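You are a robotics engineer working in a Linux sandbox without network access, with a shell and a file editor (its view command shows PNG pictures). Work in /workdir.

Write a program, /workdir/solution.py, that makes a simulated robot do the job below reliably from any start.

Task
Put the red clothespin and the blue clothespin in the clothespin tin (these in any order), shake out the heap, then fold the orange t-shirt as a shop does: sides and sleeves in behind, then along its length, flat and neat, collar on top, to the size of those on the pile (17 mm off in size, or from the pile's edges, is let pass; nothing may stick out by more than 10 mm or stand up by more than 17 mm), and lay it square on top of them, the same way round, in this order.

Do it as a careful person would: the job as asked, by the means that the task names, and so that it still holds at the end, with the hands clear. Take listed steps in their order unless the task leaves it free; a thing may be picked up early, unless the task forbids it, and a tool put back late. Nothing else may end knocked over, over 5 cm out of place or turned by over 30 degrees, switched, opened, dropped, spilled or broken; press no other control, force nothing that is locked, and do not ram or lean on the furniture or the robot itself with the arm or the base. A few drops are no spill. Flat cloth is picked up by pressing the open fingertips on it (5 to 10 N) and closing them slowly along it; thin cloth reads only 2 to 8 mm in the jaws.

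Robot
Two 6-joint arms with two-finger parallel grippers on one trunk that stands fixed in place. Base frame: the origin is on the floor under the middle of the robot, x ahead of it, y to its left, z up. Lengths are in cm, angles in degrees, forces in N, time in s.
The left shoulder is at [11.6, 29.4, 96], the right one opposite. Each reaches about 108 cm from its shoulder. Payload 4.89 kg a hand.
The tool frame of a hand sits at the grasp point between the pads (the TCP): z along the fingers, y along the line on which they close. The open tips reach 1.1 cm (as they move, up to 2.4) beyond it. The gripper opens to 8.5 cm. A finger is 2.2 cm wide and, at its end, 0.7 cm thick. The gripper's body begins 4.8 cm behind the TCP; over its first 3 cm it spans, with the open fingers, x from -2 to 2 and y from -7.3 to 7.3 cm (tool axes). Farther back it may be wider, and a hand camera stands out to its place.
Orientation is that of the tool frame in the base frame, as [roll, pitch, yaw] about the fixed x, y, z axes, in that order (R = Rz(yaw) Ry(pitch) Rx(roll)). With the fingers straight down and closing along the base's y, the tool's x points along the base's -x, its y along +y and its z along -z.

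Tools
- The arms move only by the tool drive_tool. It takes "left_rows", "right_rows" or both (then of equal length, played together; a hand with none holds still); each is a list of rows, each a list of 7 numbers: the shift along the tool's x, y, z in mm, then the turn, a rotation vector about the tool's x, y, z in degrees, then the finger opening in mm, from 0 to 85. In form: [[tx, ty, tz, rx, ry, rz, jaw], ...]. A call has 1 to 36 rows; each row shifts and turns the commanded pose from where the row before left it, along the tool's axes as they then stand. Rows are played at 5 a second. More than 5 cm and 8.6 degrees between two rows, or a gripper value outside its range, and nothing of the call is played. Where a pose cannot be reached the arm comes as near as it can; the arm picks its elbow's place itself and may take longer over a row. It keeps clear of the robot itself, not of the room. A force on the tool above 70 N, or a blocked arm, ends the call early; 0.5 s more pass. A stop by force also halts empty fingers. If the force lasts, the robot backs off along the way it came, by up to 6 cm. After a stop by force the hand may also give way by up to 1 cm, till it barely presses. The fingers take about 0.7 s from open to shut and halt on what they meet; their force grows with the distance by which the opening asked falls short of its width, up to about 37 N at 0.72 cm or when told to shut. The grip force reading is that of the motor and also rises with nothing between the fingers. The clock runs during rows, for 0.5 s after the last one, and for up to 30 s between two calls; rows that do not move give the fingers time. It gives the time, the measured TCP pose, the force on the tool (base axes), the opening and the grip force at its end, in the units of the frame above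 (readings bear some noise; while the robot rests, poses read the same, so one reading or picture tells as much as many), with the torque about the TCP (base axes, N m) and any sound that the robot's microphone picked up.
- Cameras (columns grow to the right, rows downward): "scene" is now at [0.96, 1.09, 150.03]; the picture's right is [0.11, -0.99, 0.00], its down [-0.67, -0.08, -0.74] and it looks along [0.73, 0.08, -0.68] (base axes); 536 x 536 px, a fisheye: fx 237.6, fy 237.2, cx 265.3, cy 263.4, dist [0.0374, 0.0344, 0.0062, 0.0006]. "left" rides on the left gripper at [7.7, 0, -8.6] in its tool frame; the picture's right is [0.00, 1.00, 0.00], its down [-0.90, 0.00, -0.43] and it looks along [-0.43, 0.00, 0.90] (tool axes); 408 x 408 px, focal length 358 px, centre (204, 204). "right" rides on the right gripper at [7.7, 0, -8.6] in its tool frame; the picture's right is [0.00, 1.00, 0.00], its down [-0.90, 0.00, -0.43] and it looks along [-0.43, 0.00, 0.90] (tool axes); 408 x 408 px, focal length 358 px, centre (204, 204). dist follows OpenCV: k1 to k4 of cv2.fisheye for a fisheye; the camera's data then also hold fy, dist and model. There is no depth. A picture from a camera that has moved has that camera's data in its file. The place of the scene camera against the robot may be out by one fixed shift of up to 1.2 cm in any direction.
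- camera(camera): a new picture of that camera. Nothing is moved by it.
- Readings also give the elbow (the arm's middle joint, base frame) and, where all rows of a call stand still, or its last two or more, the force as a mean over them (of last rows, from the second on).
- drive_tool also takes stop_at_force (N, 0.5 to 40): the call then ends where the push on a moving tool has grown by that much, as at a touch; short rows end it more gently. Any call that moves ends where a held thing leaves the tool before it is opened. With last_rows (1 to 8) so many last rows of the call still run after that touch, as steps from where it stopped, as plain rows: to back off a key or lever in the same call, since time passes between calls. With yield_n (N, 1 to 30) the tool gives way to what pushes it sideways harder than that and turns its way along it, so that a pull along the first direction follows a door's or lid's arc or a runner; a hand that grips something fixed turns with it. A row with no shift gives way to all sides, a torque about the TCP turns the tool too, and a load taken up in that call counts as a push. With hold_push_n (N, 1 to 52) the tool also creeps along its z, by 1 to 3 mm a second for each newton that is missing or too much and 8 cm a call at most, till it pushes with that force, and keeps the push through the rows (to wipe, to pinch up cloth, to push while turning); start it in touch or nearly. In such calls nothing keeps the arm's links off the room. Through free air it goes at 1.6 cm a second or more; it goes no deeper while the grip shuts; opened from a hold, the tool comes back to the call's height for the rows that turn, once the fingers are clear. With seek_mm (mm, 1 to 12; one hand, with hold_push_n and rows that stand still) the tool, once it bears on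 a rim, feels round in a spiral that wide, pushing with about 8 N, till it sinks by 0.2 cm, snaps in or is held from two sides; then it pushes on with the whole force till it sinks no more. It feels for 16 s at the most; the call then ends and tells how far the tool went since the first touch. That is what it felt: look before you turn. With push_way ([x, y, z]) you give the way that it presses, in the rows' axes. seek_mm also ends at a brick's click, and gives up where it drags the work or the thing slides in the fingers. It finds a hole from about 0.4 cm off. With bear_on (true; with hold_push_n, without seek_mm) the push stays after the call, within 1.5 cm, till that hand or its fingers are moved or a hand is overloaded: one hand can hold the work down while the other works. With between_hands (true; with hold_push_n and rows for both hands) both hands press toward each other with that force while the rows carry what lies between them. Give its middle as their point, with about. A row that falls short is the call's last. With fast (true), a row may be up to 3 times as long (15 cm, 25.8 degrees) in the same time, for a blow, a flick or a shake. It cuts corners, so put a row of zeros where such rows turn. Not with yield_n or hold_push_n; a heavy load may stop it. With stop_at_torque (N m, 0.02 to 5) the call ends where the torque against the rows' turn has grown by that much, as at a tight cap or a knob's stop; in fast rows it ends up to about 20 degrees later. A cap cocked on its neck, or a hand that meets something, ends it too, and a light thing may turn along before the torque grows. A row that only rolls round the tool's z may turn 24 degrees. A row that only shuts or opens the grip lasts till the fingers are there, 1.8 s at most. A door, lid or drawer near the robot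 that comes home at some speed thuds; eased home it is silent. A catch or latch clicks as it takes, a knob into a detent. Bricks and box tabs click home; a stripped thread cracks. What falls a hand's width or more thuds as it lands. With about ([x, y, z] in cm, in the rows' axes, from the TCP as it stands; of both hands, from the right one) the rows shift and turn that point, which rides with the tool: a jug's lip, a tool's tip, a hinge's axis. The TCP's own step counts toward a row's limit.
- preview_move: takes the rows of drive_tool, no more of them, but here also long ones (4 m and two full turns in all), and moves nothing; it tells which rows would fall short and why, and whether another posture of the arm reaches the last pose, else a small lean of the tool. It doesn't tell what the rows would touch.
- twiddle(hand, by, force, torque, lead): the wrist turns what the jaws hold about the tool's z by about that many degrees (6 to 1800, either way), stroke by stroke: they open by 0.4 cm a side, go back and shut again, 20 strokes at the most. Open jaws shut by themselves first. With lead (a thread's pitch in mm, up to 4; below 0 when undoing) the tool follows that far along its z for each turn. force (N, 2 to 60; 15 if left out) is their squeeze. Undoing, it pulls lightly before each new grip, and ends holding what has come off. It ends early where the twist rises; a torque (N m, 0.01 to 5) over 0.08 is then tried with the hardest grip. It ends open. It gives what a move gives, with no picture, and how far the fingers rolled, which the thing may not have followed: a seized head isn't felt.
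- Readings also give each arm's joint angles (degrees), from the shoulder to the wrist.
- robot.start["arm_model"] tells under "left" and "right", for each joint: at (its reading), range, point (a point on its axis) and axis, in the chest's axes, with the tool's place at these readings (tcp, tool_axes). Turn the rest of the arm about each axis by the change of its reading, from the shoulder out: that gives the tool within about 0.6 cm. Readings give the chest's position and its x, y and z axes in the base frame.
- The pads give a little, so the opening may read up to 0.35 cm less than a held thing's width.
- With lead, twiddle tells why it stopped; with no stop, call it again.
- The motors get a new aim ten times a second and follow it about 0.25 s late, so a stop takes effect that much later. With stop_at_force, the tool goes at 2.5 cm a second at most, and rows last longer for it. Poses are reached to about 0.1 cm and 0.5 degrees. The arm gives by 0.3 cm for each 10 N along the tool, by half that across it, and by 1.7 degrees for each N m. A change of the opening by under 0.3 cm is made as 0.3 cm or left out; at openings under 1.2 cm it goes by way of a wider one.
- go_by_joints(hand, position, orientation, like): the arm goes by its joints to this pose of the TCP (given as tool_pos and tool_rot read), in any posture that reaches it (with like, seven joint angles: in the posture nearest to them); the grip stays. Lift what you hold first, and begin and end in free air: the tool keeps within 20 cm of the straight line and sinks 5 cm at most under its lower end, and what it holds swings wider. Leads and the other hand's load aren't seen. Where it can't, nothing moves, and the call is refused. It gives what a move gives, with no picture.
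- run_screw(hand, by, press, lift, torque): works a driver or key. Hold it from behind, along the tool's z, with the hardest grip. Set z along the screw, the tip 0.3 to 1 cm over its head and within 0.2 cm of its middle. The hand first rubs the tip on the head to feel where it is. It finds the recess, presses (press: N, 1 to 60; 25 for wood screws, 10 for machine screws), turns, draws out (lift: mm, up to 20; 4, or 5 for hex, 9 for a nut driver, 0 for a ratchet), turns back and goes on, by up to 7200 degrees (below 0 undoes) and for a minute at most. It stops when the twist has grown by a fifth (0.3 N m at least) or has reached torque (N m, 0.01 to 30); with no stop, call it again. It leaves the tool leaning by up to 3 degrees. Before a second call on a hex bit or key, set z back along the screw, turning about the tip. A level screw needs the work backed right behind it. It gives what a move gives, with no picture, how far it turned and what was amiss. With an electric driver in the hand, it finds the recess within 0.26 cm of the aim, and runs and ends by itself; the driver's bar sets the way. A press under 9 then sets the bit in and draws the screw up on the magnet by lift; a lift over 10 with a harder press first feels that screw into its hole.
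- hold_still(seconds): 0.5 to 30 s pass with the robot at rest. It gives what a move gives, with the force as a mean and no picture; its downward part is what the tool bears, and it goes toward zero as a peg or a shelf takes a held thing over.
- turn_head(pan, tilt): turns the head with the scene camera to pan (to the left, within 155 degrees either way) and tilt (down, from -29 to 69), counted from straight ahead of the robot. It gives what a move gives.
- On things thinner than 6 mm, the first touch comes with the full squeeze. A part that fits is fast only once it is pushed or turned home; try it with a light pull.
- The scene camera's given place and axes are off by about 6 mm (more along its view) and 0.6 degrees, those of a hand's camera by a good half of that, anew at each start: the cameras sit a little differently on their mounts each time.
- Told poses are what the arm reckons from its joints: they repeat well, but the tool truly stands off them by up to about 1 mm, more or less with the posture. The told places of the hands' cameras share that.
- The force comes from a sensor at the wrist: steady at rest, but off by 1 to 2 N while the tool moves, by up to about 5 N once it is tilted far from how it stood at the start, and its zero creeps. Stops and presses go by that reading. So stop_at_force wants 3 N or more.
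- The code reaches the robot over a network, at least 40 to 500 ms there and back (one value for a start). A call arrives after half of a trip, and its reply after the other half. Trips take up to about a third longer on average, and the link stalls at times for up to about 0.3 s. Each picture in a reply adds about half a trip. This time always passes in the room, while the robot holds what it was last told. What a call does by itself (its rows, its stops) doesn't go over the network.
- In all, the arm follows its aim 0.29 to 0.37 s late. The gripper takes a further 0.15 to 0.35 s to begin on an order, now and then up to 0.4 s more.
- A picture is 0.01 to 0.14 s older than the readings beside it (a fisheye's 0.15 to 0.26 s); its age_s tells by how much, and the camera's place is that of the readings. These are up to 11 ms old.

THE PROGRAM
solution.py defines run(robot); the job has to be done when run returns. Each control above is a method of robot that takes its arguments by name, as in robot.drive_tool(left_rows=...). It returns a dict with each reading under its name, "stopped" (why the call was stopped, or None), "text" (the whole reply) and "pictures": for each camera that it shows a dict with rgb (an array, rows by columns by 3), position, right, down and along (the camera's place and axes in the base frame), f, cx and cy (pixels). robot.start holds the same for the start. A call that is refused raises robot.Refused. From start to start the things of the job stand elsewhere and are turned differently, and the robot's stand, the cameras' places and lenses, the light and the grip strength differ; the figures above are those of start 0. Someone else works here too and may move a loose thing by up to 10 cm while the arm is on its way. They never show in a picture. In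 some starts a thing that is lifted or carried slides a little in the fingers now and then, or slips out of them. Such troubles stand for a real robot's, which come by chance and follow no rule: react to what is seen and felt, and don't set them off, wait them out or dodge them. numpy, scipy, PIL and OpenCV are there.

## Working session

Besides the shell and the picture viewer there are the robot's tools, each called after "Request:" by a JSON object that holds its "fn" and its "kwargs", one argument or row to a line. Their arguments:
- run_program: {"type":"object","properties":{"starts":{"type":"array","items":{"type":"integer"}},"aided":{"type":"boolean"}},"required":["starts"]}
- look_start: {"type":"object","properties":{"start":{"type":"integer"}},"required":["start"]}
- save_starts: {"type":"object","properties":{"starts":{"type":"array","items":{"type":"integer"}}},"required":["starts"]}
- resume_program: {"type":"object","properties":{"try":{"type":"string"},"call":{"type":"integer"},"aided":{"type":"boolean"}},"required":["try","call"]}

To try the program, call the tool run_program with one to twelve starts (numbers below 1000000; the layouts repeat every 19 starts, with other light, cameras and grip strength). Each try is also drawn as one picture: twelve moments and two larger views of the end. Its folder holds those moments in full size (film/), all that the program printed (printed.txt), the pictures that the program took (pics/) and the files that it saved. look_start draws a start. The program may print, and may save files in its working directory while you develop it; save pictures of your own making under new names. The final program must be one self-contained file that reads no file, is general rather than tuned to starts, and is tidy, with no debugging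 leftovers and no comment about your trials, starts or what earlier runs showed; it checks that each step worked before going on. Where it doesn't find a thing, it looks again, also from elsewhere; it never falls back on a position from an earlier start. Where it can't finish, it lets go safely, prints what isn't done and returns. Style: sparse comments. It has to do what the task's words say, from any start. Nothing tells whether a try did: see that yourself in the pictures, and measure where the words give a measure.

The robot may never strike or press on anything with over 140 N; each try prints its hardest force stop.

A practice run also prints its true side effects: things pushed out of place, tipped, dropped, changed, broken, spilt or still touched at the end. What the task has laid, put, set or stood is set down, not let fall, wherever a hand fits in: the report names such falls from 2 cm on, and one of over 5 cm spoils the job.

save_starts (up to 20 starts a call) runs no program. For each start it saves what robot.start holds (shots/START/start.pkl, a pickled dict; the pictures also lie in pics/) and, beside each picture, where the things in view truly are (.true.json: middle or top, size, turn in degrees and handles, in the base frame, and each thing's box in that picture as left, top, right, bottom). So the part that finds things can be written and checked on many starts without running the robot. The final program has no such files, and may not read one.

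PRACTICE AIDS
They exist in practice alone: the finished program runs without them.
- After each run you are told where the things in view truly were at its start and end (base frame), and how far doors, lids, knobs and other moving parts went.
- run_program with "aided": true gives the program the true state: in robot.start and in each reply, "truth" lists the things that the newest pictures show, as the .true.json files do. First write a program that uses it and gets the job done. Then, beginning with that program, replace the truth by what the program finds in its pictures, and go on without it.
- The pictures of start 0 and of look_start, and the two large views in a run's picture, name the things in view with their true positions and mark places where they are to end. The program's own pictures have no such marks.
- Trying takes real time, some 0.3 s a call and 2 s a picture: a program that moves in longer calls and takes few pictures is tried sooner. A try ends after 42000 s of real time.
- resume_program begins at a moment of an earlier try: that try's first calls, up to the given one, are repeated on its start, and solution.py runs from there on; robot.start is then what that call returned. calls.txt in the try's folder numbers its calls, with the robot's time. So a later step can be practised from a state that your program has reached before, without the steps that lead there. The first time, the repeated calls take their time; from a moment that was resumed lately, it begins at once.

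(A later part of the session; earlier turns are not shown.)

```bash
cd /workdir; cat dev/src/40_unfold.py
```

```text
FLAT = np.array([74.0, -10.5, 90.0])
DRAG = 12.5
LAST_FOLD = 1550.0
LONGEST_SIDE = 39.0
TOP_EDGE = unit(SHOULDER - CUFF)
OPENING = 26.0


def on_side(point, side):
    return np.asarray(point) * [1, side]


def inset(sight, xy, depth):
    """The place nearest to xy that lies so deep inside the cloth's edge."""
    inner = sight.grid.xy[np.abs(sight.depth - min(depth, sight.depth.max())) < 0.15]
    inner = inner[inner[:, 0] > TABLE[0] + 1.8]
    if not len(inner):
        raise Trouble("the t-shirt is not on the table")
    return inner[np.argmin(np.linalg.norm(inner - xy, axis=1))]


def into_cloth(sight, xy):
    return unit(sight.points[np.linalg.norm(sight.points - xy, axis=1) < 5].mean(0) - xy)


def tip_grip(sight, tip, depth=1.3):
    """A pinch across a tip of the cloth."""
    inward = into_cloth(sight, tip)
    return inset(sight, tip + 1.5 * depth * inward, depth), heading(inward) + 90


def side_grips(sight, pose, side):
    """Pinches on one side of the shirt: the left hand's at the sleeve's end, the right hand's at the hem."""
    edge = on_side(local(sight.edge, pose), side)
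    grips = {}
    for hand, corner, along, outward in (("left", CUFF, TOP_EDGE, (0.1, 1)),
                                         ("right", HEM, np.array([1.0, 0]), (-0.8, 0.6))):
        found = edge[np.argmin(np.linalg.norm(edge - corner - 5 * np.array(outward), axis=1))]
        xy = inset(sight, placed(on_side(found + 2 * along, side), pose), 1.4)
        grips[hand] = (xy, pose[2] + heading(on_side(along, side)) + 90)
    return grips


def take(hands, sight, poses):
    deeper = {h: 1.5 * into_cloth(sight, (tip - heel(rot))[:2]) for h, (tip, rot) in poses.items()}
    hands.pinch(poses, OPENING, deeper, lift=True)


def lay_in_line(hands, hand, aside=0):
    """Lets the shirt hang from one hand and lays it along the table's edge, lowest point first."""
    yaw = yaw_of(hands.pose(hand)[1])
    start, end, height = ((72, aside - 8), (68, 47), 54) if hand == "left" else ((70, 28), (66, -12), 42)
    top = hands.leaning(hand, above(start, height), yaw)
    idle = OTHER[hand]
    if not hands.clear({hand: [top]}, margin=8):
        hands.move({idle: [(hands.tip(idle) + 4 * UP,), hands.rest(idle)]})
    hands.carry({hand: [top]})
    hands.shake({hand: top[0]})
    hands.carry({hand: [hands.leaning(hand, above(end, 2), yaw)]})
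    hands.let_go([hand])


def take_crossed(hands, sight, wishes, twist):
    """Pinches the nearer point and carries it round the other one, until the other hand gets at that."""
    near, far = sorted(HANDS, key=lambda h: wishes[h][0][0])
    pivot = wishes[far][0]
    radius = min(np.linalg.norm(wishes[near][0] - pivot), 28)
    first = hands.plan_pinch({near: wishes[near]})
    if first is None:
        raise Trouble("the t-shirt is out of reach")
    resting = hands.rest(far)
    for _, pose, _ in itertools.islice(hands.pinch_poses(far, *wishes[far]), 0, 40, 4):
        for angle in range(20, 91, 10):
            aside = hands.leaning(near, above(pivot + radius * way(180 - SIDE[near] * angle), 6),
                                  yaw_of(first[near][1]) + twist / 2)
            route = {far: [(), hands.lifted(far, *pose), pose], near: [aside]}
            if aside[0][0] > TABLE[0] - 4 and hands.clear(route, {far: resting, **first}, 4):
                take(hands, sight, first)
                hands.carry({near: [aside]})
                take(hands, sight, {far: pose})
                return {far: pose, **first}
    raise Trouble("the t-shirt is out of reach")


def take_two(hands, sight, grips):
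    """Pinches with both hands; gives their yaws once the line between them runs across the robot."""
    twist = wrap(90 - heading(grips["left"][0] - grips["right"][0]))
    wishes = {h: (*grips[h], -60 * SIDE[h] - twist) for h in HANDS}
    poses = hands.plan_pinch(wishes) if abs(twist) < 105 else None
    if poses:
        take(hands, sight, poses)
    else:
        print("CROSSED", round(twist))  #dbg
        poses = take_crossed(hands, sight, wishes, twist)
    return {h: yaw_of(poses[h][1]) + twist for h in HANDS}


def hang_from_two(hands, yaws, x, height, tilt=0.0):
    """Lifts the shirt by both hands, pulls it straight and shakes it; gives the distance of the hands."""
    line = hands.tip("left") - hands.tip("right")
    span, middle = np.linalg.norm(line), (hands.tip("left") + hands.tip("right"))[:2] / 2
    start = {h: yaw_of(hands.pose(h)[1]) for h in HANDS}

    def at(hand, share, apart):
        level, rise = way(share * tilt)
        arm = SIDE[hand] * apart / 2 * np.r_[level * way(heading(line) + share * wrap(90 - heading(line))), rise]
        return above(middle + share * ((x, 7) - middle), 5 + share * (height - 5)) + arm

    routes = {h: [hands.leaning(h, at(h, u, span), start[h] + u * (yaws[h] - start[h])) for u in (0.33, 0.67)]
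              for h in HANDS}
    for h in HANDS:
        routes[h].append((at(h, 1, span), hands.leaning(h, at(h, 1, span) + [2, 0, 2], yaws[h])[1]))
    hands.carry(routes)
    span = hands.pull_taut()
    print("SPAN", span)  #dbg
    hands.shake({h: at(h, 1, span) for h in HANDS})
    return span


def lay_inward(hands, yaws, span):
    stops = ((96, 7, 36), (63, 10, 1.5))
    hands.carry({h: [hands.leaning(h, above((x, y + SIDE[h] * span / 2), z), yaws[h]) for x, y, z in stops] for h in HANDS})
    hands.let_go(HANDS)


def spread(hands, sight, grips):
    """Shakes the shirt out between both hands and lays it toward the robot."""
    yaws = take_two(hands, sight, grips)
    lay_inward(hands, yaws, hang_from_two(hands, yaws, 96, 36))


def lay_sideways(hands, sight, grips, to_turn):
    """Shakes the shirt out by one side and draws it over the table's edge, collar to the left; tells what came of it.

    If it comes to lie face up, or was not held by its very corners, it is drawn on until its other side can be taken.
    """
    yaws = take_two(hands, sight, grips)
    tilt = 8.0
    span = hang_from_two(hands, yaws, 68, 48, tilt)
    if span > LONGEST_SIDE:
        lay_inward(hands, yaws, span)
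        return "spread"

    def at(x, height, slant, apart=span, hanging=False, aside=0.0):
        length, lead = apart * way(slant)
        right = above((x, FLAT[1] + 2 + aside + np.clip(33 - span, -4, 4) / 2), height)
        places = {"left": right + ((0, length, lead) if hanging else (lead, length, 0)), "right": right}
        return {h: hands.leaning(h, places[h], yaws[h] - slant) for h in HANDS}

    x, slant, eased = FLAT[0] + 12.6, 14, max(span - 1.5, min(span, 30))
    steps = [at(50, 42, tilt, hanging=True), at(50, 4, tilt, hanging=True), at(60, 3, tilt),
             at(x - 4, 3, tilt), at(x, 1, slant, eased)]
    hands.carry({h: [step[h] for step in steps] for h in HANDS}, step=4.8)
    sight = Sight([hands.look("scene")])
    to_turn = to_turn or span < 27.5 or face_up(sight, FLAT)
    print("LAID", face_up(sight, FLAT), sight.points[:, 0].min().round(1), to_turn)  #dbg
    if to_turn and sight.points[:, 0].min() < TABLE[0] + 2:
        hands.carry({h: [place] for h, place in at(x + DRAG, 1.5, slant + 3, eased, aside=-1.5).items()})
    if to_turn:
        hands.let_go(HANDS)
        return "turn"
    hands.brush_off(way(-20))
    return "side"


def matched(sight, pose, start, end, side):
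    """The share of a stretch of the pattern's outline that the cloth's edge follows."""
    distance = sight.misfit(pose)[0]
    points = on_side(SEAM, side)
    detour = np.linalg.norm(points - start, axis=1) + np.linalg.norm(points - end, axis=1) - np.linalg.norm(end - start)
    return np.mean(distance[detour < 0.3] < 1.3)


def face_up(sight, pose):
    """Whether the print shows on the chest."""
    return np.sum(np.linalg.norm(sight.ink - placed(PRINT, pose), axis=1) < 9) * sight.grid.cell ** 2 > 3


def open_sides(sight, fits):
    """Sides of the shirt that can be told by a flat sleeve or by the hem, as (pose, side), best first.

    The side by which it will come to lie face down counts more.
    """
    sides, share = [], sight.area / PATTERN_AREA
    for score, pose in fits[:6]:
        beyond = sight.beyond(pose)
        hem = min(matched(sight, pose, on_side(HEM, -1), HEM, 1),
                  max(matched(sight, pose, HEM, HEM + (12, 0), side) for side in (1, -1)))
        for side in (1, -1):
            cuff, top = matched(sight, pose, CUFF_LOW, CUFF, side), matched(sight, pose, CUFF, COLLAR_BASE, side)
            corner, pit, sleeve = sight.grid.read(sight.depth,
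                                                  placed(on_side([HEM, ARMPIT + (-4.5, 1.5), CUFF], side), pose))
            worth = score + 20 * (cuff + top)
            by_sleeve = min(cuff, top) > 0.35 and worth > 64 and corner > -10 and pit < -0.6 and beyond < 60
            by_hem = hem > 0.78 and score > max(28, fits[0][0] - 4) and beyond < 110 and sleeve > -10 and share > 0.48
            by_body = score > max(48, fits[0][0] - 1) and share > 0.72
            print("   side", round(score), pose.round(), side, "cuff %.2f top %.2f hem %.2f corner %.1f pit %.1f sleeve %.1f beyond %.0f" % (cuff, top, hem, corner, pit, sleeve, beyond), by_sleeve, by_hem, by_body) if cuff + top > 0.8 or hem > 0.7 or score == fits[0][0] else 0  #dbg
            if by_sleeve or by_hem or by_body:
                turns_down = (side > 0) == face_up(sight, pose) and min(corner, sleeve) > -4
                worth += 20 * by_sleeve + (corner + sleeve) / 2 + turns_down * (70 if by_body else 10)
                sides.append((worth, pose, side))
    return [(pose, side) for _, pose, side in sorted(sides, key=lambda entry: -entry[0])]


def lies_in_place(sight, pose):
    """Whether the shirt lies open and face down with its collar to the left; the near sleeve may hang."""
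    off = placed((20, 0), pose) - placed((20, 0), FLAT)
    print("   place?", pose.round(1), off.round(1), round(sight.area / PATTERN_AREA, 2), sight.beyond(pose), face_up(sight, pose))  #dbg
    return (abs(wrap(pose[2] - FLAT[2] - 2)) < 14 and np.abs(off - (1, 0)).max() < 5.5 and not face_up(sight, pose)
            and sight.area > 0.72 * PATTERN_AREA and sight.beyond(pose) < 70)


def lies_flat(sight, pose, leeway):
    outline = placed(SEAM, pose)
    misses = np.abs(sight.grid.read(sight.depth, outline))
    at_neck = misses[(SEAM[:, 0] > SHOULDER[0]) & (np.abs(SEAM[:, 1]) < 11)].max()
    body = misses[(outline[:, 0] > TABLE[0] + 1) & (SEAM[:, 0] < CUFF_LOW[0] - 2)]
    sleeve = sight.grid.read(sight.depth, placed((31, -19.5), pose))[0]
    print("   flat?", pose.round(1), "neck %.1f body %.2f %.2f sleeve %.1f" % (at_neck, body.mean(), body.max(), sleeve), leeway)  #dbg
    return sleeve > 0 and max(at_neck / 1.8, body.mean() / 0.9, body.max() / 3.5) < leeway


def hem_lack(sight, pose, side):
    """How far a corner of the hem falls short of its place, in the pose's axes."""
    along, across = on_side(local(sight.edge, pose), side).T
    due = min(HEM[1], pose[0] - TABLE[0]) if side > 0 else HEM[1]
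    hem = np.median([0, *along[(np.abs(across - 9) < 2.5) & (along < 16)]])
    flank = np.median([due, *across[(np.abs(along - hem - 5) < 2.5) & (across > 6)]])
    return np.array([-max(hem, 0), side * np.clip(due - flank, 0, 3.5)])


def smooth_out(hands, sight, pose):
    """Holds the shoulder down and strokes the hem's corners out to their places, as long as that helps."""
    worth = {1: 10.0, -1: 10.0}
    for _ in range(5):
        lacks = {side: hem_lack(sight, pose, side) for side in worth}
        sizes = {side: np.linalg.norm(lack) for side, lack in lacks.items() if 1.2 < np.linalg.norm(lack) < worth[side]}
        print("   lacks", pose.round(1), {side: lack.round(1).tolist() for side, lack in lacks.items()})  #dbg
        if not sizes:
            break
        side = max(sizes, key=sizes.get)
        lack, worth[side] = lacks[side], 0.75 * sizes[side]
        spots = {"left": np.array([34, 6 * side]), "right": on_side((2.2, 10), side) - lack}
        grips = {h: (np.maximum(placed(spots[h], pose), (TABLE[0] + 4.5, TABLE[2])), pose[2] + 90, -90 * SIDE[h])
                 for h in HANDS}
        poses = hands.plan_pinch(grips)
        show(hands, sight, pose, grips.values(), "smooth")  #dbg
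        if poses:
            pull = lack + 1.2 * unit(spots["right"] - spots["left"])
            hands.rub(poses, 55, {"left": np.zeros(2), "right": placed(pull, pose * [0, 0, 1])})
            sight = hands.survey()
            pose = sight.refined(pose)
    return sight, pose


def tips_of(sight):
    """The corners of the outline's hull."""
    return cv2.approxPolyDP(cv2.convexHull(sight.edge.astype(np.float32)), 1.5, True)[:, 0].astype(float)


def lay_down(hands):
    """Lays whatever the hands still hold on the middle of the table, and opens them."""
    def routes(holding):
        middle = np.mean([hands.tip(h) for h in holding], 0)
        hanging = middle[2] > TABLE_Z + 4 or middle[0] < 75
        stops = [above((70, 14), 30), above((84, 14), 3)] if hanging else [above(middle, 2)]
        return {h: [hands.leaning(h, hands.tip(h) - middle + stop, yaw_of(hands.pose(h)[1])) for stop in stops]
                for h in holding}

    holding = [h for h in HANDS if hands.holds(h)]
    if len(holding) == 2 and not hands.clear(routes(holding), margin=5):
        holding = ["left"]
    if len(holding) == 1:
        idle = OTHER[holding[0]]
        hands.let_go([idle])
        with contextlib.suppress(Trouble):
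            hands.travel({idle: hands.rest(idle)})
    if holding:
        hands.move(routes(holding))
    if min(hands.jaw.values()) < 4:
        hands.let_go(HANDS)


def put_down(hands):
    """After a slip, lays the shirt in line if one hand still has it; gives the hands that held it."""
    holding = [h for h in HANDS if hands.holds(h)]
    if len(holding) == 1:
        hands.let_go([OTHER[holding[0]]])
        with contextlib.suppress(Trouble):
            lay_in_line(hands, holding[0])
    lay_down(hands)
    return holding


def next_move(hands, sight, fits, moves, held):
    """What to do with the shirt next, and by which grips.

    Hung from any point, its lowest point is a corner. Hung from two corners, it shows a whole side.
    """
    def in_reach(grips):
        return all(hands.plan_pinch({h: grip}) for h, grip in grips.items())

    def prominence(tip, others):
        bluntness = np.sum(np.linalg.norm(sight.points - tip, axis=1) < 7) * sight.grid.cell ** 2
        distances = np.linalg.norm(tip - others, axis=-1)
        return distances.mean() * (distances.min() > 10) - 0.25 * max(bluntness, 48)

    stuck = sum(move in ("side", "turn") for move in moves[-6:]) == 6 or moves[-2:] == ["side", "failed"]
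    if not stuck and moves[-1:] != ["line"]:
        spent = moves[-1:] == ["turn"] or moves[-1:] == ["spread"] and np.linalg.norm(held[0] - held[1]) > LONGEST_SIDE
        for side in open_sides(sight, fits):
            grips = side_grips(sight, *side)
            cuff, hem = (grips[h][0] for h in HANDS)
            again = spent and np.linalg.norm((cuff + hem) / 2 - np.mean(held, 0)) < 12
            if np.linalg.norm(cuff - hem) > 15 and not again and in_reach(grips):
                return "side", grips
    tips = sorted(tips_of(sight), key=lambda tip: -prominence(tip, held or sight.middle))
    ends = sorted((tips[0], max(tips, key=lambda tip: prominence(tip, tips[0]))), key=lambda xy: -xy[1])
    grips = {h: tip_grip(sight, end) for h, end in zip(HANDS, ends)}
    worn = moves[-3:] == ["spread"] * 3 or moves[-2:] == ["spread", "failed"]
    apart = np.linalg.norm(ends[0] - ends[1])
    if len(moves) > 1 and not worn and apart > (34 if moves[-1] == "line" else 27) and in_reach(grips):
        return "spread", grips
    depth = 3.0 if sight.area < 0.23 * PATTERN_AREA else 1.3
    grips = next(filter(in_reach, ({h: tip_grip(sight, tip, depth)} for h in HANDS for tip in tips)), None)
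    if grips is None:
        raise Trouble("the t-shirt is out of reach")
    return "line", grips


def find_shirt(hands, middle):
    """Looks for the shirt round the given place, then over the rest of the table."""
    for place in (middle, (80, -10), (80, 22), (58, 6)):
        with contextlib.suppress(Trouble):
            return hands.survey(place)
    raise Trouble("the t-shirt is not in view")


def shake_out(hands):
    """Works the shirt open until it lies ready for folding; gives its sight and pose."""
    middle, held, moves = (80, 6), [], []
    while hands.now["t"] < LAST_FOLD:
        sight = find_shirt(hands, middle)
        if not sight.whole and moves[-1:] != ["turn"]:
            sight = hands.survey(sight.middle)
        fits = sight.fits() if sight.area > 0.4 * PATTERN_AREA else []
        if moves[-1:] in (["side"], ["turn"]):
            fits = sorted(((score + 8 * (abs(wrap(pose[2] - FLAT[2])) < 25), pose) for score, pose in fits),
                          key=lambda fit: -fit[0])
        if moves[-1:] == ["side"] and fits and lies_in_place(sight, fits[0][1]):
            sight, pose = smooth_out(hands, sight, fits[0][1])
            if lies_flat(sight, pose, min(0.75 + 0.25 * moves.count("side"), 2)):
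                return sight, pose
            fits = sight.fits()
        if time.time() - T0 > V.get("wall", 1e9): break  #dbg
        move, grips = next_move(hands, sight, fits, moves, held)
        show(hands, sight, fits[0][1] if move == "side" else None, grips.values(), move)  #dbg
        moves.append(move)
        try:
            if move == "side":
                moves[-1] = lay_sideways(hands, sight, grips, moves[-3:] == ["side"] * 3)
            elif move == "spread":
                spread(hands, sight, grips)
            else:
                take(hands, sight, hands.plan_pinch(grips))
                lay_in_line(hands, *grips)
            held = [hands.tip(h)[:2] for h in grips]
        except Trouble as trouble:
            print("Taking hold anew:", trouble)
            laid = put_down(hands)
            moves.append("line" if len(laid) == 1 else "failed")
            held = [hands.tip(h)[:2] for h in laid] or [xy for xy, _ in grips.values()]
        middle = (70, 22) if moves[-1] == "line" else (78, 10)
    raise Trouble("the t-shirt did not come to lie open")
```

```bash
cd /workdir; cat dev/src/50_fold.py dev/src/60_stack.py
```

```text
STRIP_X = 84.0
TAPER = np.array([3.1, 0.6])
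SKEW_LIMIT = np.array([3.5, 3.0])
SIZE_LIMIT = 1.7
HEM_OPENING = 30.0


def fold_route(hands, poses, shifts, crease, inward, level, bend, arch, run):
    """Routes that lay what the hands pinch over the crease and then run on out of it, or None.

    The fingers let go at the height `level`; `bend` is the length that the crease takes up.
    """
    wishes = {}
    for hand, (tip, rot) in poses.items():
        start = (tip - heel(rot))[:2] + shifts[hand]
        reach = (crease - start) @ inward - bend / 2
        arc = [way(angle) for angle in (0, 45, 90, 135, 180)]
        shares = [(1 - cos) / 2 for cos, _ in arc]
        heights = [max(1 + share * (level - 1), min(0.8 * reach, arch) * sin) for share, (_, sin) in zip(shares, arc)]
        places = [above(start + heel(rot)[:2] / 2 + 2 * share * reach * inward, z) for share, z in zip(shares, heights)]
        places[0][2] = tip[2] + 1
        places += [places[-1] + np.r_[(run + more) * inward, rise] for more, rise in ((0, -0.4), (0.5, 5))]
        leans = [lean_of(rot) + share * (-35 * inward - lean_of(rot)) for share in [*shares, 1, 1]]
        wishes[hand] = [(place, yaw_of(rot), lean) for place, lean in zip(places, leans)]
    return hands.plan_route(poses, wishes)


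def plan_fold(choices, route_from):
    """The first choice of poses from which the hands can go through the fold."""
    poses = next(filter(route_from, choices), None)
    if poses is None:
        raise Trouble("the fold is out of reach")
    return poses


def fold_over(hands, routes, inward):
    if routes is None:
        raise Trouble("the fold is out of reach")
    print("FOLD", {h: [(p.round(1).tolist(), lean_of(r).round().tolist(), round(yaw_of(r))) for p, r in routes[h]] for h in HANDS})  #dbg
    hands.carry({h: [(hands.tip(h) + 0.7 * UP,), routes[h][0], (), *routes[h][:-2]] for h in HANDS}, step=3)
    hands.look("left"); hands.look("right")  #dbg
    hands.move({h: [(hands.tip(h) + np.r_[run * inward, 0], None, 20) for run in (0.1, 0.2, 0.3, 0.6)] + routes[h][-2:]
                for h in HANDS}, step=2.2)


def corner_near(sight, pose, corner, outward):
    """Where the cloth has the pattern's corner, in the pose's axes."""
    edge = local(sight.edge, pose)
    return edge[np.argmin(np.linalg.norm(edge - corner - 5 * unit(outward), axis=1))]


def fold_side(hands, sight, pose, side, crease, goal):
    """Draws the shirt by one side to the goal pose, and folds that side in, with its sleeve.

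    The crease runs through two points given in the pose's axes.
    """
    start, end = placed(crease, goal)
    inward, depth = -side * square_to(unit(end - start)), 1.2
    cuff, hem = (corner_near(sight, pose, *on_side(pair, side)) for pair in ((CUFF, (0.1, 1)), (HEM, (-1, 1))))
    spots = {"left": cuff + on_side((-0.5, -depth - 0.7), side), "right": hem + on_side((1.5, -depth), side)}
    grips = {h: (inset(sight, placed(spots[h], pose), depth), heading(inward), -90 * SIDE[h]) for h in HANDS}
    shifts = {h: placed(spots[h], goal) - placed(spots[h], pose) for h in HANDS}
    shifts["right"] -= 0.5 * max(HEM[1] - side * hem[1] - 0.6, 0) * inward
    print("   corners", cuff.round(1), hem.round(1), pose.round(1), goal.round(1))  #dbg
    show(hands, sight, pose, grips.values(), "fold %d" % side)  #dbg

    def route_from(poses):
        return fold_route(hands, poses, shifts, start, inward, 1.9 + 0.25 * side, 0.8, 10, 3.5)

    poses = plan_fold(itertools.islice(hands.pinch_plans(grips), 0, 90, 6), route_from)
    hands.pinch(poses, 23, both(0.5 * inward), still=both(inward))
    fold_over(hands, route_from({h: hands.pose(h) for h in HANDS}), inward)


def fold_sides(hands, sight, pose, width):
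    """Folds both sides in; gives the heading of the strip that is left.

    The strip narrows toward the hem, so that its lower half will lie hidden behind the upper one.
    """
    marks, widths = np.array([0, 40.0]), width - TAPER
    angle = pose[2] + np.clip(92 - pose[2], -8, 8)
    x, y = placed((30, 0), pose)
    goal = np.r_[(max(STRIP_X, x + 2), y + np.clip(FLAT[1] - 0.5 - pose[1], -2, 2)) - 30 * way(angle), angle]
    fold_side(hands, sight, pose, -1, np.c_[marks, -widths / 2], goal)
    sight = hands.survey((80, 10))
    pose = sight.refined(goal)
    edge = np.polyval(side_line(sight.edge, pose, -1, 4, 37), marks)
    print("FAR EDGE off", (edge + widths / 2).round(1).tolist(), pose.round(1))  #dbg
    if np.any(np.abs(edge + widths / 2) > SKEW_LIMIT):
        raise Trouble("the first side lies askew")
    fold_side(hands, sight, pose, 1, np.c_[marks, edge + widths], pose)
    return pose[2] + heading((marks[1], (edge + widths / 2) @ (-1, 1)))


def hem_poses(hands, spots, angle):
    """Poses that pinch both side folds at the hem, so that each hand gets both layers; the best first."""
    def choices(hand, tilts, leans, yaws):
        for tilt, lean, yaw in itertools.product(tilts, leans, yaws):
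            rot = turn(UP, angle - 90) @ turn([0, SIDE[hand], 0], tilt) @ fingers_down(90 + yaw, -lean)
            tip = above(spots[hand] + heel(rot)[:2] / 2, underside(rot, HEM_OPENING) - 0.15)
            balls = hands.arms[hand].balls(tip, rot)
            if balls is not None and hands.arms[hand].reaches(tip + (0.5, 0, 6), rot):
                yield 2 * abs(tilt - 8) + 0.7 * abs(lean) + abs(yaw), (tip, rot), balls

    pairs = itertools.product(choices("left", (8, 0, -6), range(0, 49, 8), (0, 15, 30)),
                              choices("right", range(8, 33, 6), (15, 0, -15), (0,)))
    for left, right in sorted(pairs, key=lambda pair: pair[0][0] + pair[1][0]):
        if gap(left[2], right[2]) > 5.5:
            yield {"left": left[1], "right": right[1]}


def fold_length(hands, angle, length, width):
    """Lays the hem onto the shoulders; gives the packet's pose (middle of the fold, heading to the collar) and width."""
    sight = hands.survey((80, 10), 38, 0.5)
    strip, long, wide = squared(sight.edge, angle)
    print("STRIP", strip.round(1), long, wide, [np.round(side_line(sight.edge, strip, s, 4, 37), 3) for s in (1, -1)])  #dbg
    if abs(wide - width) > SIZE_LIMIT + 0.2:
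        raise Trouble("the sides are not folded to size")
    strip[:2] = placed((long - COLLAR[0], 0), strip)
    inward, edge = way(strip[2]), local(sight.edge, strip)
    spots, shifts = {}, {}
    for hand in HANDS:
        across = side_line(sight.edge, strip, -SIDE[hand], 2, 10)[1] + SIDE[hand] * (HEM_OPENING / 20 - 0.5)
        hem = np.median([0, *edge[(np.abs(edge[:, 1] - across - 1.5 * SIDE[hand]) < 1) & (edge[:, 0] < 20), 0]])
        spots[hand], shifts[hand] = placed((hem + 1.6, across), strip), -0.5 * max(hem - 0.6, 0) * inward
        print("   hem", hand, round(hem, 1), round(across, 1))  #dbg
    show(hands, sight, strip, [(xy, strip[2] + 90) for xy in spots.values()], "length")  #dbg

    def route_from(poses):
        return fold_route(hands, poses, shifts, placed((COLLAR[0] - length, 0), strip), inward, 3.0, 6.4, 15, 1.5)

    poses = plan_fold(itertools.islice(hem_poses(hands, spots, strip[2]), 0, 60, 3), route_from)
    middle = {h: SIDE[h] * square_to(inward) for h in HANDS}
    V["peek"] = True  #dbg
    hands.pinch(poses, HEM_OPENING, both(0.5 * inward), 0.22, still=middle)
    V["peek"] = False  #dbg
    fold_over(hands, route_from({h: hands.pose(h) for h in HANDS}), inward)
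    sight = hands.survey((80, 20), 34, 0.9)
    packet, long, wide = squared(sight.edge, strip[2])
    show(hands, sight, None, (), "packet %.1f x %.1f" % (long, wide))  #dbg
    if max(abs(long - length), abs(wide - width)) > SIZE_LIMIT + 0.8:
        raise Trouble("the t-shirt is not folded to size")
    sides = [side_line(sight.edge, packet, side, 0.1 * long, 0.8 * long)[1] for side in (1, -1)]
    print("PACKET", packet.round(1), np.round(sides, 1))  #dbg
    return np.r_[placed((0, np.mean(sides)), packet), packet[2]], sides[0] - sides[1]


BOARD = np.array([28.0, 24.0])
EDGE_LIMIT, OUT_LIMIT, UP_LIMIT = 1.7, 1.0, 1.7
ROUNDING = np.array([0.95, 0.75])  # the pile's round edges make it look this much smaller
SAG = np.array([1.95, 0.5])  # a packet grows by this much when it is hung from its fold
TRAIL = 2.2  # a hanging packet turns this many degrees less than the hands
LAYING_Y = -17.0
TAKE_OPENING = 36.0
TAKE_LEAN = 22.0
BITE = 1.8
IN_VIEW = np.array([-9.0, 0.0, 24.0])


def look_down(hands, xy):
    """A picture from the right hand's camera over a place on the pile, as steep as the arm allows."""
    for lean in range(-24, 25, 6):
        rot = fingers_down(0, lean)
        tip = above(xy + (2, 0), PILE_HEIGHT) - rot @ IN_VIEW
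        if hands.arms["right"].reaches(tip + [1, 0, 1], rot):
            break
    hands.travel({"right": (tip, rot, 85), "left": hands.rest("left")})
    return hands.look("right")


def see_pile(hands, middle=None):
    """The pose (middle, heading to the collar) and size of the pile's top shirt, from right above it."""
    for _ in range(4):
        if middle is None:
            pose, length, _ = search(hands, find_pile, "pile", ["right"])
            middle = placed((length / 2, 0), pose)
        found, aimed, middle = find_pile(look_down(hands, middle)), middle, None
        if found is not None:
            pose, length, width = found
            middle = placed((length / 2, 0), pose)
            if np.linalg.norm(middle - aimed) < 3 and 14 < width < length < 30:
                print("PILE", middle.round(2), round(pose[2], 1), round(length, 1), round(width, 1), hands.truth.get("folded blue t-shirt"))  #dbg
                return np.r_[middle, pose[2]], np.array([length, width]) + ROUNDING
    raise Trouble("the pile is not where it seemed")


def push_board(hands, board, goal):
    """Slides the pile's board to a pose, with two fingertips at the edge that faces away from it."""
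    shift = local(goal[:2], board)
    ahead = np.sign(shift) * (np.abs(shift) == np.abs(shift).max())
    contact = np.clip(-shift * abs(ahead @ BOARD) / 2 / (ahead @ shift), -7, 7) * (ahead == 0) - ahead * (BOARD / 2 + 1.1)
    twist = np.clip(wrap(goal[2] - board[2]), -ahead @ shift, ahead @ shift)
    start, end = placed(contact - 1.6 * ahead, board), placed(contact, np.r_[goal[:2], board[2] + twist])
    yaw = wrap(board[2] + heading(ahead))
    yaw = yaw if abs(yaw) < MAX_YAW - 15 else wrap(yaw + 180)
    lean = max((lean_of(hands.leaning("right", above(xy), yaw)[1]) @ way(yaw) for xy in (start, end)), key=abs)
    rots = [fingers_down(yaw + turned, lean) for turned in (0, twist)]
    level = heel(rots[0])[2] - 0.35
    hands.travel({"right": (above(start, 10), rots[0], 60), "left": hands.rest("left")})
    hands.go("right", above(start, level), step=0.5, stop_at_force=6)
    if hands.tip("right")[2] < TABLE_Z + level + 0.45:
        hands.go("right", above(placed(contact, board), level), step=1)
        hands.go("right", above(end, level), rots[1], step=1.5)
    back = hands.tip("right")[:2] - 2 * unit(end - start)
    hands.move({"right": [(above(back, 1),), (above(back, 12),)]})


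def carried(hold, middle, facing, pitch, droop=0.0):
    """Poses of both hands, moved as one with the fold that they hold.

    The tips pitch toward where the packet's face looks. With droop the fold's ends sink, which keeps the sides shut.
    """
    poses = {}
    for hand, (tip, rot) in hold.items():
        lean = Rotation.from_rotvec([-SIDE[hand] * droop * 12, -pitch, 0], degrees=True).as_matrix()
        poses[hand] = (middle + turn(UP, facing) @ turn([0, -1, 0], pitch) @ tip,
                       turn(UP, facing) @ lean @ turn(UP, SIDE[hand] * droop * 10) @ rot)
    return poses


def laying_route(poses, packet, long, pile, pitch):
    """Waypoints from the hold on the packet's fold to over the pile, and on until it lies there."""
    fold = np.mean([local(tip[:2], packet)[0] for tip, _ in poses.values()])
    facing, start = packet[2] - 180, placed((long / 2 - 4, np.clip(packet[0] - 81.5, 0, 3)), packet)
    back = turn(UP, -facing)
    hold = {h: (back @ (tip - above(placed((fold, 0), packet), 0.8)), back @ rot) for h, (tip, rot) in poses.items()}
    end, over = placed((BITE - long / 2, 0), pile), placed((long / 2 + 0.5, 0), pile)
    low, high = PILE_HEIGHT + 1.8, PILE_HEIGHT + long - BITE - 1.5
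    steps = [carried(hold, above(placed((fold + 1, 0), packet), 4), facing, 0),
             carried(hold, above(start, long - 5), facing + 4, TAKE_LEAN, 1)]
    for share in (0.35, 0.7, 1):
        middle = above(start + share * (over - start), high + 4.4)
        steps.append(carried(hold, middle, facing + share * (pile[2] - facing), TAKE_LEAN + np.sqrt(share) * pitch, 1))
    for ahead, up in ((1, 1), (0.7, 0.8), (0.3, 0.45), (0.05, 0.15), (0, 0)):
        middle = above(end + ahead * (over - end), low + up * (high - low))
        steps.append(carried(hold, middle, pile[2], TAKE_LEAN + pitch + 8 * (1 - up), min(0.2 + 1.5 * up, 1)))
    return {h: [step[h] for step in steps] for h in HANDS}


def plan_take(hands, packet, long, wide, pile):
    """Poses from which the outer fingers slide along the table into the packet's fold, and a pitch to carry it at."""
    half = wide / 2 - 3.6
    for skew, apart, left in itertools.product((0, 6, 12), range(26, 47, 4), range(6, -19, -3)):
        poses = {}
        for hand, splay in zip(HANDS, (left, apart - left)):
            tilt = turn([0, 1, 0], TAKE_LEAN - SIDE[hand] * skew)
            rot = turn(UP, packet[2] - 180) @ tilt @ fingers_down(-90 * SIDE[hand], splay)
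            level = heel(rot)[2] / 2 + abs(rot[2, 1]) * (TAKE_OPENING / 20 + 0.7) - 0.1
            poses[hand] = (above(placed((TAKE_OPENING / 20 - 0.8, -SIDE[hand] * half), packet), level) + heel(rot) / 2, rot)
        if hands.clear({h: [(tip + (0.3, 0, -0.5),), hands.lifted(h, tip, rot)] for h, (tip, rot) in poses.items()},
                       poses, 2.8):
            for pitch in (52, 44, 58):
                if hands.clear(laying_route(poses, packet, long, pile, pitch), poses, 2.3):
                    print("TAKE", skew, apart, left, pitch, half)  #dbg
                    return poses, pitch
            if V.get("why"): print("route", skew, apart, left)  #dbg
    raise Trouble("the folded t-shirt is out of reach")


def lay_on_pile(hands, packet, long, wide, pile):
    """Lets the packet hang from its fold, and draws it onto the pile collar first, so that it turns face up."""
    poses, pitch = plan_take(hands, packet, long, wide, pile)
    inward = way(packet[2])
    V["peek"] = True  #dbg
    hands.pinch(poses, TAKE_OPENING, both(0.3 * inward), still=both(inward), thickness=11)
    V["peek"] = False  #dbg
    routes = laying_route({h: hands.pose(h) for h in HANDS}, packet, long, pile, pitch)
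    print("LAY", {h: [(p.round(1).tolist(), lean_of(r).round().tolist(), round(yaw_of(r))) for p, r in routes[h]] for h in HANDS})  #dbg
    hands.carry({h: routes[h][:5] for h in HANDS}, step=4)
    hands.look("scene"); hands.look("left"); hands.look("right")  #dbg
    hands.carry({h: routes[h][5:] for h in HANDS}, step=2.5)
    hands.look("scene"); hands.look("left"); hands.look("right")  #dbg
    away = [(0, 0.1), (0, 0.3), (0, 0.5), (4.5, 0.8), (7, 5)]
    hands.move({h: [(hands.tip(h) + np.r_[-run * way(pile[2]), rise], None, 10 * hands.width(h) + 14) for run, rise in away]
                for h in HANDS}, step=2)


def pat_flat(hands, pile):
    """Presses the t-shirt down gently with open fingers, down its middle and along its sides."""
    pats = [(along, 0, 90) for along in (6.5, 1, -5)] + [(-3, 7, 0), (2, 7, 0), (2, -7, 0), (-3, -7, 0)]
    plans = [hands.plan_pinch({"right": (placed(spot, pile), pile[2] + across, 45)}) for *spot, across in pats]
    poses = [plan["right"] for plan in plans if plan]
    route = [(tip + (PILE_HEIGHT + z) * UP, rot, 80) for tip, rot in poses for z in (7, 6, 2.5, 1.5, 1.2, 1.2, 6)]
    hands.travel({"right": route[0], "left": hands.rest("left")})
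    hands.move({"right": route})


def corners(pose, length, width):
    return placed([(u * length / 2, v * width / 2) for u in (-1, 1) for v in (1, -1)], pose)


class Stack:
    """The t-shirt on the pile, seen from two places."""

    def __init__(self, hands, near):
        self.pictures = [look_down(hands, near[:2] + (0, aside)) for aside in (4, -4)]
        self.sight = Sight(self.pictures, PILE_HEIGHT + 1.8)
        self.fold, _, width = squared(self.sight.edge, near[2])
        collar_end = Sight(self.pictures, PILE_HEIGHT + 0.8).edge  # it lies lower than the rest
        self.size = np.array([local(collar_end, self.fold)[:, 0].max(), width])
        self.pose = np.r_[placed((self.size[0] / 2, 0), self.fold), self.fold[2]]
        self.truth = hands.truth.get("orange t-shirt")  #dbg
        show(hands, self.sight, None, (), "stack %.1f x %.1f" % tuple(self.size))  #dbg

    def sticks_out(self):
        """How far cloth shows beyond the sides, or beyond the collar, whose place is told by the print."""
        along, across = local(self.sight.edge, self.fold).T
        lines = {side: side_line(self.sight.edge, self.fold, side, 2, self.size[0] - 4) for side in (1, -1)}
        collar = np.median(local(self.sight.ink, self.fold)[:, 0]) + COLLAR[0] - PRINT[0]
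        return max(along.max() - collar, *(np.max(side * (across - np.polyval(line, along)))
                                           for side, line in lines.items()))

    def fault(self, pile, size, leeway):
        """What is wrong with it, or None; `leeway` is the share of the task's limits that it may use up."""
        misses = local(corners(self.pose, *self.size), pile) - corners(np.zeros(3), *size)
        stands_up = hump(self.pictures, self.sight, PILE_HEIGHT + np.arange(1, 6, 0.15))
        print("STACK", np.round(self.size, 1), size.round(1), local(self.pose[:2], pile).round(1), round(self.pose[2] - pile[2], 1), misses.round(1).tolist(), "out %.1f hump %.1f" % (self.sticks_out(), stands_up), self.truth)  #dbg
        if not face_up(self.sight, np.r_[placed((self.size[0] - COLLAR[0], 0), self.fold), self.fold[2]]):
            return "the t-shirt does not lie collar up"
        if np.abs(self.size - size).max() > leeway * SIZE_LIMIT:
            return "the t-shirt is not folded to size"
        if np.abs(misses).max() > leeway * EDGE_LIMIT:
            return "the t-shirt does not lie square on the pile"
        if self.sticks_out() > leeway * OUT_LIMIT or stands_up > leeway * UP_LIMIT:
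            return "the t-shirt does not lie flat and neat"
        return None


def slide_pile(hands, pile, goal, leeway, laid=None):
    """Pushes the pile on its board until it is seen at the goal; gives its pose there.

    Once the t-shirt is laid on it, that shows how the pile moves.
    """
    first = pile
    for _ in range(5):
        if np.abs(pile - goal)[:2].max() < leeway:
            return pile
        push_board(hands, pile, goal)
        if laid is None:
            pile = see_pile(hands, goal[:2])[0]
        else:
            shirt = Stack(hands, goal).pose
            pile = np.r_[placed(local(first[:2], laid.pose), shirt), shirt[2] + first[2] - laid.pose[2]]
    raise Trouble("the pile's board does not slide into place")


def draw_near(hands, pile):
    """Slides the pile to where both hands reach over it; gives its pose there."""
    angle = min(pile[2], 14)
    goal = np.array([np.clip(pile[0] - (LAYING_Y - pile[1]) * np.tan(np.radians(pile[2] + angle) / 2), 76, 82.5),
                     LAYING_Y, angle])
    return slide_pile(hands, pile, goal, 2.5)


def cloth_on_board(hands, pile):
    """The sight of the t-shirt if any of it lies on the pile's board, or None."""
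    with contextlib.suppress(Trouble):
        sight = hands.survey(pile[:2], level=PILE_HEIGHT)
        if np.all(np.abs(local(sight.points, pile)) < BOARD / 2, axis=1).any():
            return sight
    return None


def clear_pile(hands, pile):
    """Takes the t-shirt off the pile's board, if it lies there; tells whether the pile is bare."""
    with contextlib.suppress(Trouble, hands.robot.Refused):
        lay_down(hands)
        for along in (0, -4, 4, -2, 0):
            sight = cloth_on_board(hands, pile)
            if sight is None:
                return True
            xy = inset(sight, placed((along, 6), pile), 3)
            top = hands.leaning("left", above(xy, 14), heading(xy - hands.arms["left"].foot))
            hands.travel({"left": (*top, 40), "right": hands.rest("right")})
            hands.go("left", above(xy), step=0.5, stop_at_force=4)
            hands.close_on_cloth(["left"], 40, lift=True)
            if hands.holds("left"):
                lay_in_line(hands, "left", 16)
    return False


def stack(hands, packet, wide, home, size):
    """Lays the folded t-shirt on the pile and slides the pile back to where it stood.

    A shirt that does not lie right is taken off again while there is time to fold it anew.
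    """
    pile, laid = see_pile(hands, home[:2])[0], None
    try:
        pile = draw_near(hands, pile)
        lay_on_pile(hands, packet, size[0], wide, pile - (0, 0, TRAIL))
        V.get("before", lambda *_: 0)(hands, pile, size)  #dbg
        pat_flat(hands, pile)
        laid = Stack(hands, pile)
        fault = laid.fault(pile, size, 0.85 if time_left(hands, 400) else 1)
        fault = V.get("after", lambda *_: 0)(hands, pile, size) or fault  #dbg
    except (Trouble, hands.robot.Refused) as trouble:
        fault = str(trouble)
    if fault and (laid is None or time_left(hands)):
        laid = None if clear_pile(hands, pile) else Stack(hands, pile)
        pile = pile if laid else see_pile(hands, pile[:2])[0]
    slide_pile(hands, pile, home, 1.2, laid)
    if fault:
        raise Trouble(fault)
```

```bash
cd /workdir; ls runs | tr '\n' ' '; ls runs/013_start62 | head -20; ls runs/013_start62/pics | wc -l; cat /tmp/relm.py; cat /tmp/relready2.py; cat dev/e6.py
```

```text
002_start2 003_start0 004_start0 004_start1 004_start10 004_start11 004_start2 004_start3 004_start4 004_start5 004_start6 004_start7 004_start8 004_start9 005_start0 005_start1 005_start10 005_start11 005_start2 005_start3 005_start4 005_start5 005_start6 005_start7 005_start8 005_start9 006_start5 007_start2 008_start0 008_start1 008_start10 008_start11 008_start2 008_start3 008_start4 008_start5 008_start6 008_start7 008_start8 008_start9 009_start10 009_start11 009_start12 009_start13 009_start14 009_start15 009_start16 009_start17 009_start18 009_start7 009_start8 009_start9 010_start19 010_start20 010_start21 010_start22 010_start23 010_start24 010_start25 010_start26 010_start27 010_start28 010_start29 010_start30 011_start31 011_start32 011_start33 011_start34 011_start35 011_start36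 011_start37 011_start38 011_start39 011_start40 011_start41 011_start42 012_start43 012_start44 012_start45 012_start46 012_start47 012_start48 012_start49 012_start50 012_start51 012_start52 012_start53 012_start54 013_start55 013_start56 013_start57 013_start58 013_start59 013_start60 013_start61 013_start62 013_start63 013_start64 013_start65 013_start66 cal.pkl
calls.txt
film
film.png
pics
printed.txt
solution.py
112
import sys,json,glob,io,os; sys.path.insert(0,'/workdir/dev')
from sol import *; import sol
CAM=np.array([[0,1,0],[-.9026,0,-.4305],[-.4305,0,.9026]]).T
def raw(f,g=1.0):
    d=json.load(open(f)); d['rgb']=cv2.imread(f[:-4]+'png')[...,::-1]; return Picture(d,g)
def hand(f,m=np.zeros(6),g=1.0,w=8.5):
    p=raw(f,g); rot=p.axes@CAM.T; tip=p.place-rot@[7.7,0,-8.6]+TIP*rot[:,2]
    p=remounted(p,m); p.hide_fingers(tip,rot,w); p.name=os.path.basename(f); return p
class Run:
    def __init__(s,d):
        s.d='/workdir/runs/'+d; s.f={h:sorted(f for f in glob.glob(s.d+'/pics/*_%s.json'%h) if not os.path.basename(f).startswith('000')) for h in HANDS}; s.m={}; s.g={}
        c=s.d+'/cal.pkl'
        if os.path.exists(c): s.m,s.g=pickle.load(open(c,'rb')); return
        for h in HANDS:
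            ps=[hand(f) for f in s.f[h][:4]]
            with contextlib.redirect_stdout(io.StringIO()): s.m[h]=mount_error(ps)
            s.g[h]=colour_gains(ps)
        pickle.dump((s.m,s.g),open(c,'wb'))
    def pic(s,h,i): return hand(s.f[h][i],s.m[h],s.g[h])
BLUE={55:(76.7,-42.3,-92),56:(79.9,-31.9,-86),57:(83.8,-34.8,-102),58:(78.7,-35.3,-70),59:(76.4,-35,-85),60:(86.9,-37,-98),61:(85.3,-39.7,-86),62:(87.4,-39.4,-89),65:(83.6,-37.8,-105),66:(80,-42.4,-101)}
def last_stack(r,near):
    ps=[r.pic('right',-2),r.pic('right',-1)]; q=list(ps); sol.look_down=lambda *a: q.pop(0); sol.show=lambda *a: 0
    class H: truth={}
    return Stack(H,near),ps
if __name__=='__main__':
    ims=[]
    for k in range(55,67):
        r=Run('013_start%d'%k); first=find_pile(r.pic('right',5)); p0=np.r_[placed((first[1]/2,0),first[0]),first[0][2]]
        b=BLUE.get(k); pile=np.array([b[0],b[1],b[2]+90.]) if b else p0
        st,ps=last_stack(r,pile); size=np.array([22.9,18.9])
        with contextlib.redirect_stdout(io.StringIO()): hp=hump(st.pictures,st.sight,PILE_HEIGHT+np.arange(1,6,.15))
        e=local(st.sight.edge,pile); mis=local(corners(st.pose,*st.size),pile)-corners(np.zeros(3),*size)
        print(k,'seen',p0.round(1),np.round(first[1:],1),'true' if b else 'START',pile.round(1),'| size',st.size.round(1),'off',local(st.pose[:2],pile).round(1),'turn %.1f'%(st.pose[2]-pile[2]),'corner miss %.1f'%np.abs(mis).max(),'out %.1f hump %.1f'%(st.sticks_out(),hp),flush=True)
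        g=Grid((pile[0]-16,pile[0]+16,pile[1]-16,pile[1]+16),.1); im=np.ascontiguousarray(np.clip(g.view(ps[0],PILE_HEIGHT+1.5)[0]*1.15,0,255).astype(np.uint8)[...,::-1])
        for grow,c in((0,(255,255,0)),(3.4,(0,255,255))):
            if b: cv2.polylines(im,[np.round(g.cells(corners(pile,*(size+grow))[[0,1,3,2]])[:,::-1]).astype(np.int32)],1,c,1)
        cv2.putText(im,str(k),(4,16),0,.6,(255,255,255),2); ims.append(cv2.resize(im,(320,320)))
    cv2.imwrite('/tmp/o.png',np.vstack([np.hstack(ims[i:i+4]) for i in(0,4,8)]))
import sys; sys.path.insert(0,'/tmp'); from relsheet import *
np.set_printoptions(suppress=True,linewidth=200)
DB=sum((pickle.load(open(f,'rb')) for f in sorted(glob.glob('/tmp/db_%s_*.pkl'%sys.argv[1]))),[]); ims=[]; last=None
for d in DB:
    if d['k']!=last: print('---',d['k']); last=d['k']; r=Run(d['run'])
    if not d['place']: print('   (%.0f a%.2f%s)'%(d['t'],d['area'],' up' if d.get('up') else ''),end=''); continue
    ps=[r.pic('left',d['idx'][0]),r.pic('right',d['idx'][1])]; s=Sight(ps); p=d['pose']
    o=placed(SEAM,p); m=np.abs(s.grid.read(s.depth,o)); neck=m[(SEAM[:,0]>SHOULDER[0])&(abs(SEAM[:,1])<11)].max(); body=m[(o[:,0]>TABLE[0]+1)&(SEAM[:,0]<CUFF_LOW[0]-2)]
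    sl=m[(SEAM[:,1]<-16.5)&(SEAM[:,0]>20)]; cuff=corner_near(s,p,on_side(CUFF,-1),(.1,-1))-on_side(CUFF,-1)
    print('\n%d %4.0f %s neck %.1f body %.2f %.1f sleeve %.2f %.1f cuff %s |%.1f|'%(d['k'],d['t'],'READY' if d['ready'] else '     ',neck,body.mean(),body.max(),sl.mean(),sl.max(),cuff.round(1),np.linalg.norm(cuff)),p.round(1),end='')
    im=merged(ps,(56,104,-16,38),.3,.26); cv2.putText(im,'%d %.0f %s'%(d['k'],d['t'],'R'*d['ready']),(95,14),0,.45,(0,255,255),1); ims.append(im)
ims+=[ims[0]*0]*(-len(ims)%7); cv2.imwrite('/tmp/o.png',np.vstack([np.hstack(ims[i:i+7]) for i in range(0,len(ims),7)]))


def after(h, pile, size):
    if V.pop("cleartest", 0):
        V["wall"] = min(V["wall"], time.time() - T0 + 1500); V["retry_wall"] = time.time() - T0 + 1200
        return "clear test"


whole_job = run


def experiment(robot, k):
    V.update(dict(wall=8000, retry_wall=8000, after=after, cleartest=k % 4 == 0)); print(V)
    whole_job(robot)
```

```bash
cd /workdir; cat /tmp/relout.py; cat /tmp/relcuff.py; cat /tmp/relready.py; head -c 1500 runs/013_start62/calls.txt; wc -l runs/013_start62/calls.txt; cat runs/013_start62/printed.txt
```

```text
import sys; sys.path.insert(0,'/tmp'); from relsheet import *
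ims=[]
for k in range(55,67):
    r=Run('013_start%d'%k)
    for n,a in enumerate(attempts(r)):
        f=find_pile(r.pic('right',a['pile'][2])); pile=np.r_[placed((f[1]/2,0),f[0]),f[0][2]]
        ps=[r.pic('right',e[2]) for e in a['stack']]; o=[]
        for p,side in zip(ps,(1,-1)):
            s=Sight([p],5.6); fold,L,W=squared(s.edge,pile[2]); e=local(s.edge,fold); hull=cv2.convexHull(e.astype(np.float32))
            m=(side*e[:,1]>6.5)&(e[:,0]>1)&(e[:,0]<L-1.5); o.append(max(cv2.pointPolygonTest(hull,tuple(map(float,q)),True) for q in e[m]))
        print(k,n,np.round(o,2))
        if (k,n) in((62,0),(57,1)):
            for p in ps:
                box=(pile[0]-14,pile[0]+14,pile[1]-14,pile[1]+14); im=top(p,box,5.7,.06); g=Grid(box,.06)
                cv2.line(im,(5,8),(5+int(1/.06),8),(0,255,255),3); ims.append(im)
cv2.imwrite('/tmp/o.png',np.vstack([np.hstack(ims[:2]),np.hstack(ims[2:])]))
import sys; sys.path.insert(0,'/tmp'); from relsheet import *
DB=sum((pickle.load(open(f,'rb')) for f in sorted(glob.glob('/tmp/db_013_*.pkl'))),[]); cols=[]
want=[(59,442),(62,328),(64,433),(65,350),(65,772),(57,446),(61,280),(56,401),(58,280),(59,866),(63,264),(65,1298),(66,839),(60,1030)]
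for k,t in want:
    i=next(i for i,d in enumerate(DB) if d['k']==k and abs(d['t']-t)<1); d0,d1=DB[i-1],DB[i]; r=Run(d0['run'])
    ps=[r.pic('left',d0['idx'][0]),r.pic('right',d0['idx'][1])]; s=Sight(ps)
    fits=sorted(((sc+8*(abs(wrap(p[2]-FLAT[2]))<25),p) for sc,p in s.fits()),key=lambda f:-f[0])
    with contextlib.redirect_stdout(io.StringIO()): sd=open_sides(s,fits)[0]
    G=side_grips(s,*sd); xy,cl=G['left']; box=(xy[0]-6,xy[0]+10,xy[1]-10,xy[1]+6); g=Grid(box,.08); a=top(ps[0],box,.3,.08)
    cv2.polylines(a,[np.round(g.cells([xy+1.3*way(cl),xy-1.3*way(cl)])[:,::-1]).astype(np.int32)],0,(255,255,0),2); cv2.putText(a,'%d %d side%+d'%(k,t,sd[1]),(2,14),0,.5,(0,255,255),1)
    c=placed(on_side(CUFF,-1),d1['pose']); b=top(r.pic('left',d1['idx'][0]),(c[0]-13,c[0]+3,c[1]-9,c[1]+7),.3,.08)
    print(k,t,'span %.1f'%np.linalg.norm(xy-G['right'][0]),'grip',on_side(local(xy,sd[0]),sd[1]).round(1),xy.round(1),'dt %.0f'%(d1['t']-d0['t']))
    cols.append(np.vstack([cv2.resize(x,(200,200)) for x in(a,b)]))
cv2.imwrite('/tmp/o.png',np.vstack([np.hstack(cols[:7]),np.hstack(cols[7:])]))
import sys; sys.path.insert(0,'/tmp'); from relsheet import *
np.set_printoptions(suppress=True,linewidth=200)
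DB=[]
for k in map(int,sys.argv[2:]):
    r=Run(sys.argv[1]+'_start%d'%k); ev=events(r); ready={a['ready'][1] for a in attempts(r)}; half={a['half'][1] for a in attempts(r)}
    for i,e in enumerate(ev):
        if e[0]!='survey' or e[1] in half: continue
        ps=pair(r,e)
        try: s=Sight(ps)
        except Trouble: continue
        rec=dict(k=k,t=e[1],ready=e[1] in ready,area=s.area/PATTERN_AREA,idx=e[2],run=r.d[-11:],place=False)
        if s.area>.6*PATTERN_AREA:
            fits=sorted(((sc+8*(abs(wrap(p[2]-FLAT[2]))<25),p) for sc,p in s.fits()),key=lambda f:-f[0]); p=fits[0][1]
            with contextlib.redirect_stdout(io.StringIO()): rec['place']=lies_in_place(s,p)
            rec.update(pose=p,score=fits[0][0],up=face_up(s,p))
        DB.append(rec)
pickle.dump(DB,open('/tmp/db_%s_%s.pkl'%(sys.argv[1],sys.argv[2]),'wb'))
1 0.1 s camera
2 2.0 s drive_tool
3 2.1 s camera
4 2.2 s camera
5 5.0 s drive_tool
6 5.1 s camera
7 5.2 s camera
8 9.8 s drive_tool
9 9.9 s camera
10 10.0 s camera
11 12.8 s drive_tool
12 12.9 s camera
13 13.0 s camera
14 18.8 s drive_tool
15 18.9 s camera
16 21.9 s drive_tool
17 22.0 s camera
18 25.2 s drive_tool
19 25.3 s camera
20 28.4 s drive_tool
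21 28.4 s camera
22 29.5 s drive_tool
23 32.5 s drive_tool
24 34.2 s drive_tool
25 35.4 s drive_tool
26 37.4 s drive_tool
27 37.5 s camera
28 38.7 s drive_tool
29 42.1 s drive_tool
30 43.4 s drive_tool
31 45.0 s drive_tool
32 48.0 s drive_tool
33 48.1 s camera
34 51.1 s drive_tool
35 51.2 s camera
36 54.4 s drive_tool
37 54.5 s camera
38 57.5 s drive_tool
39 57.6 s camera
40 58.7 s drive_tool
41 61.7 s drive_tool
42 63.3 s drive_tool
43 64.4 s drive_tool
44 66.2 s drive_tool
45 66.3 s camera
46 67.5 s drive_tool
47 71.1 s drive_tool
48 72.5 s drive_tool
49 74.0 s drive_tool
50 77.0 s drive_tool
51 77.1 s camera
52 80.1 s drive_tool
53 80.2 s camera
54 82.8 s drive_tool
55 82.9 s camera
56 85.5 s drive_tool
57 85.6 s camera
58 88.9 s drive_tool
59 89.0 s camera
60 89.1 s camera
61 92.7 s drive_tool
62 94.3 s drive_tool
63 101.6 s drive_tool
64 103.7 s drive_tool
65 106.9 s drive_tool
66 109.4 s drive_tool
67 113.8 s drive_tool
68 115.3 s drive_tool
69 119.9 s drive_tool
70 119.9 s camera
71 120.1 s camera
72 124.2 s drive_tool
73 125.8 s drive_tool
74 129.5 s drive_tool
75 130.9 s drive_tool
76 134.3 s drive_tool
77 136.8 s drive212 runs/013_start62/calls.txt
Taking hold anew: the cloth slipped from the fingers
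```

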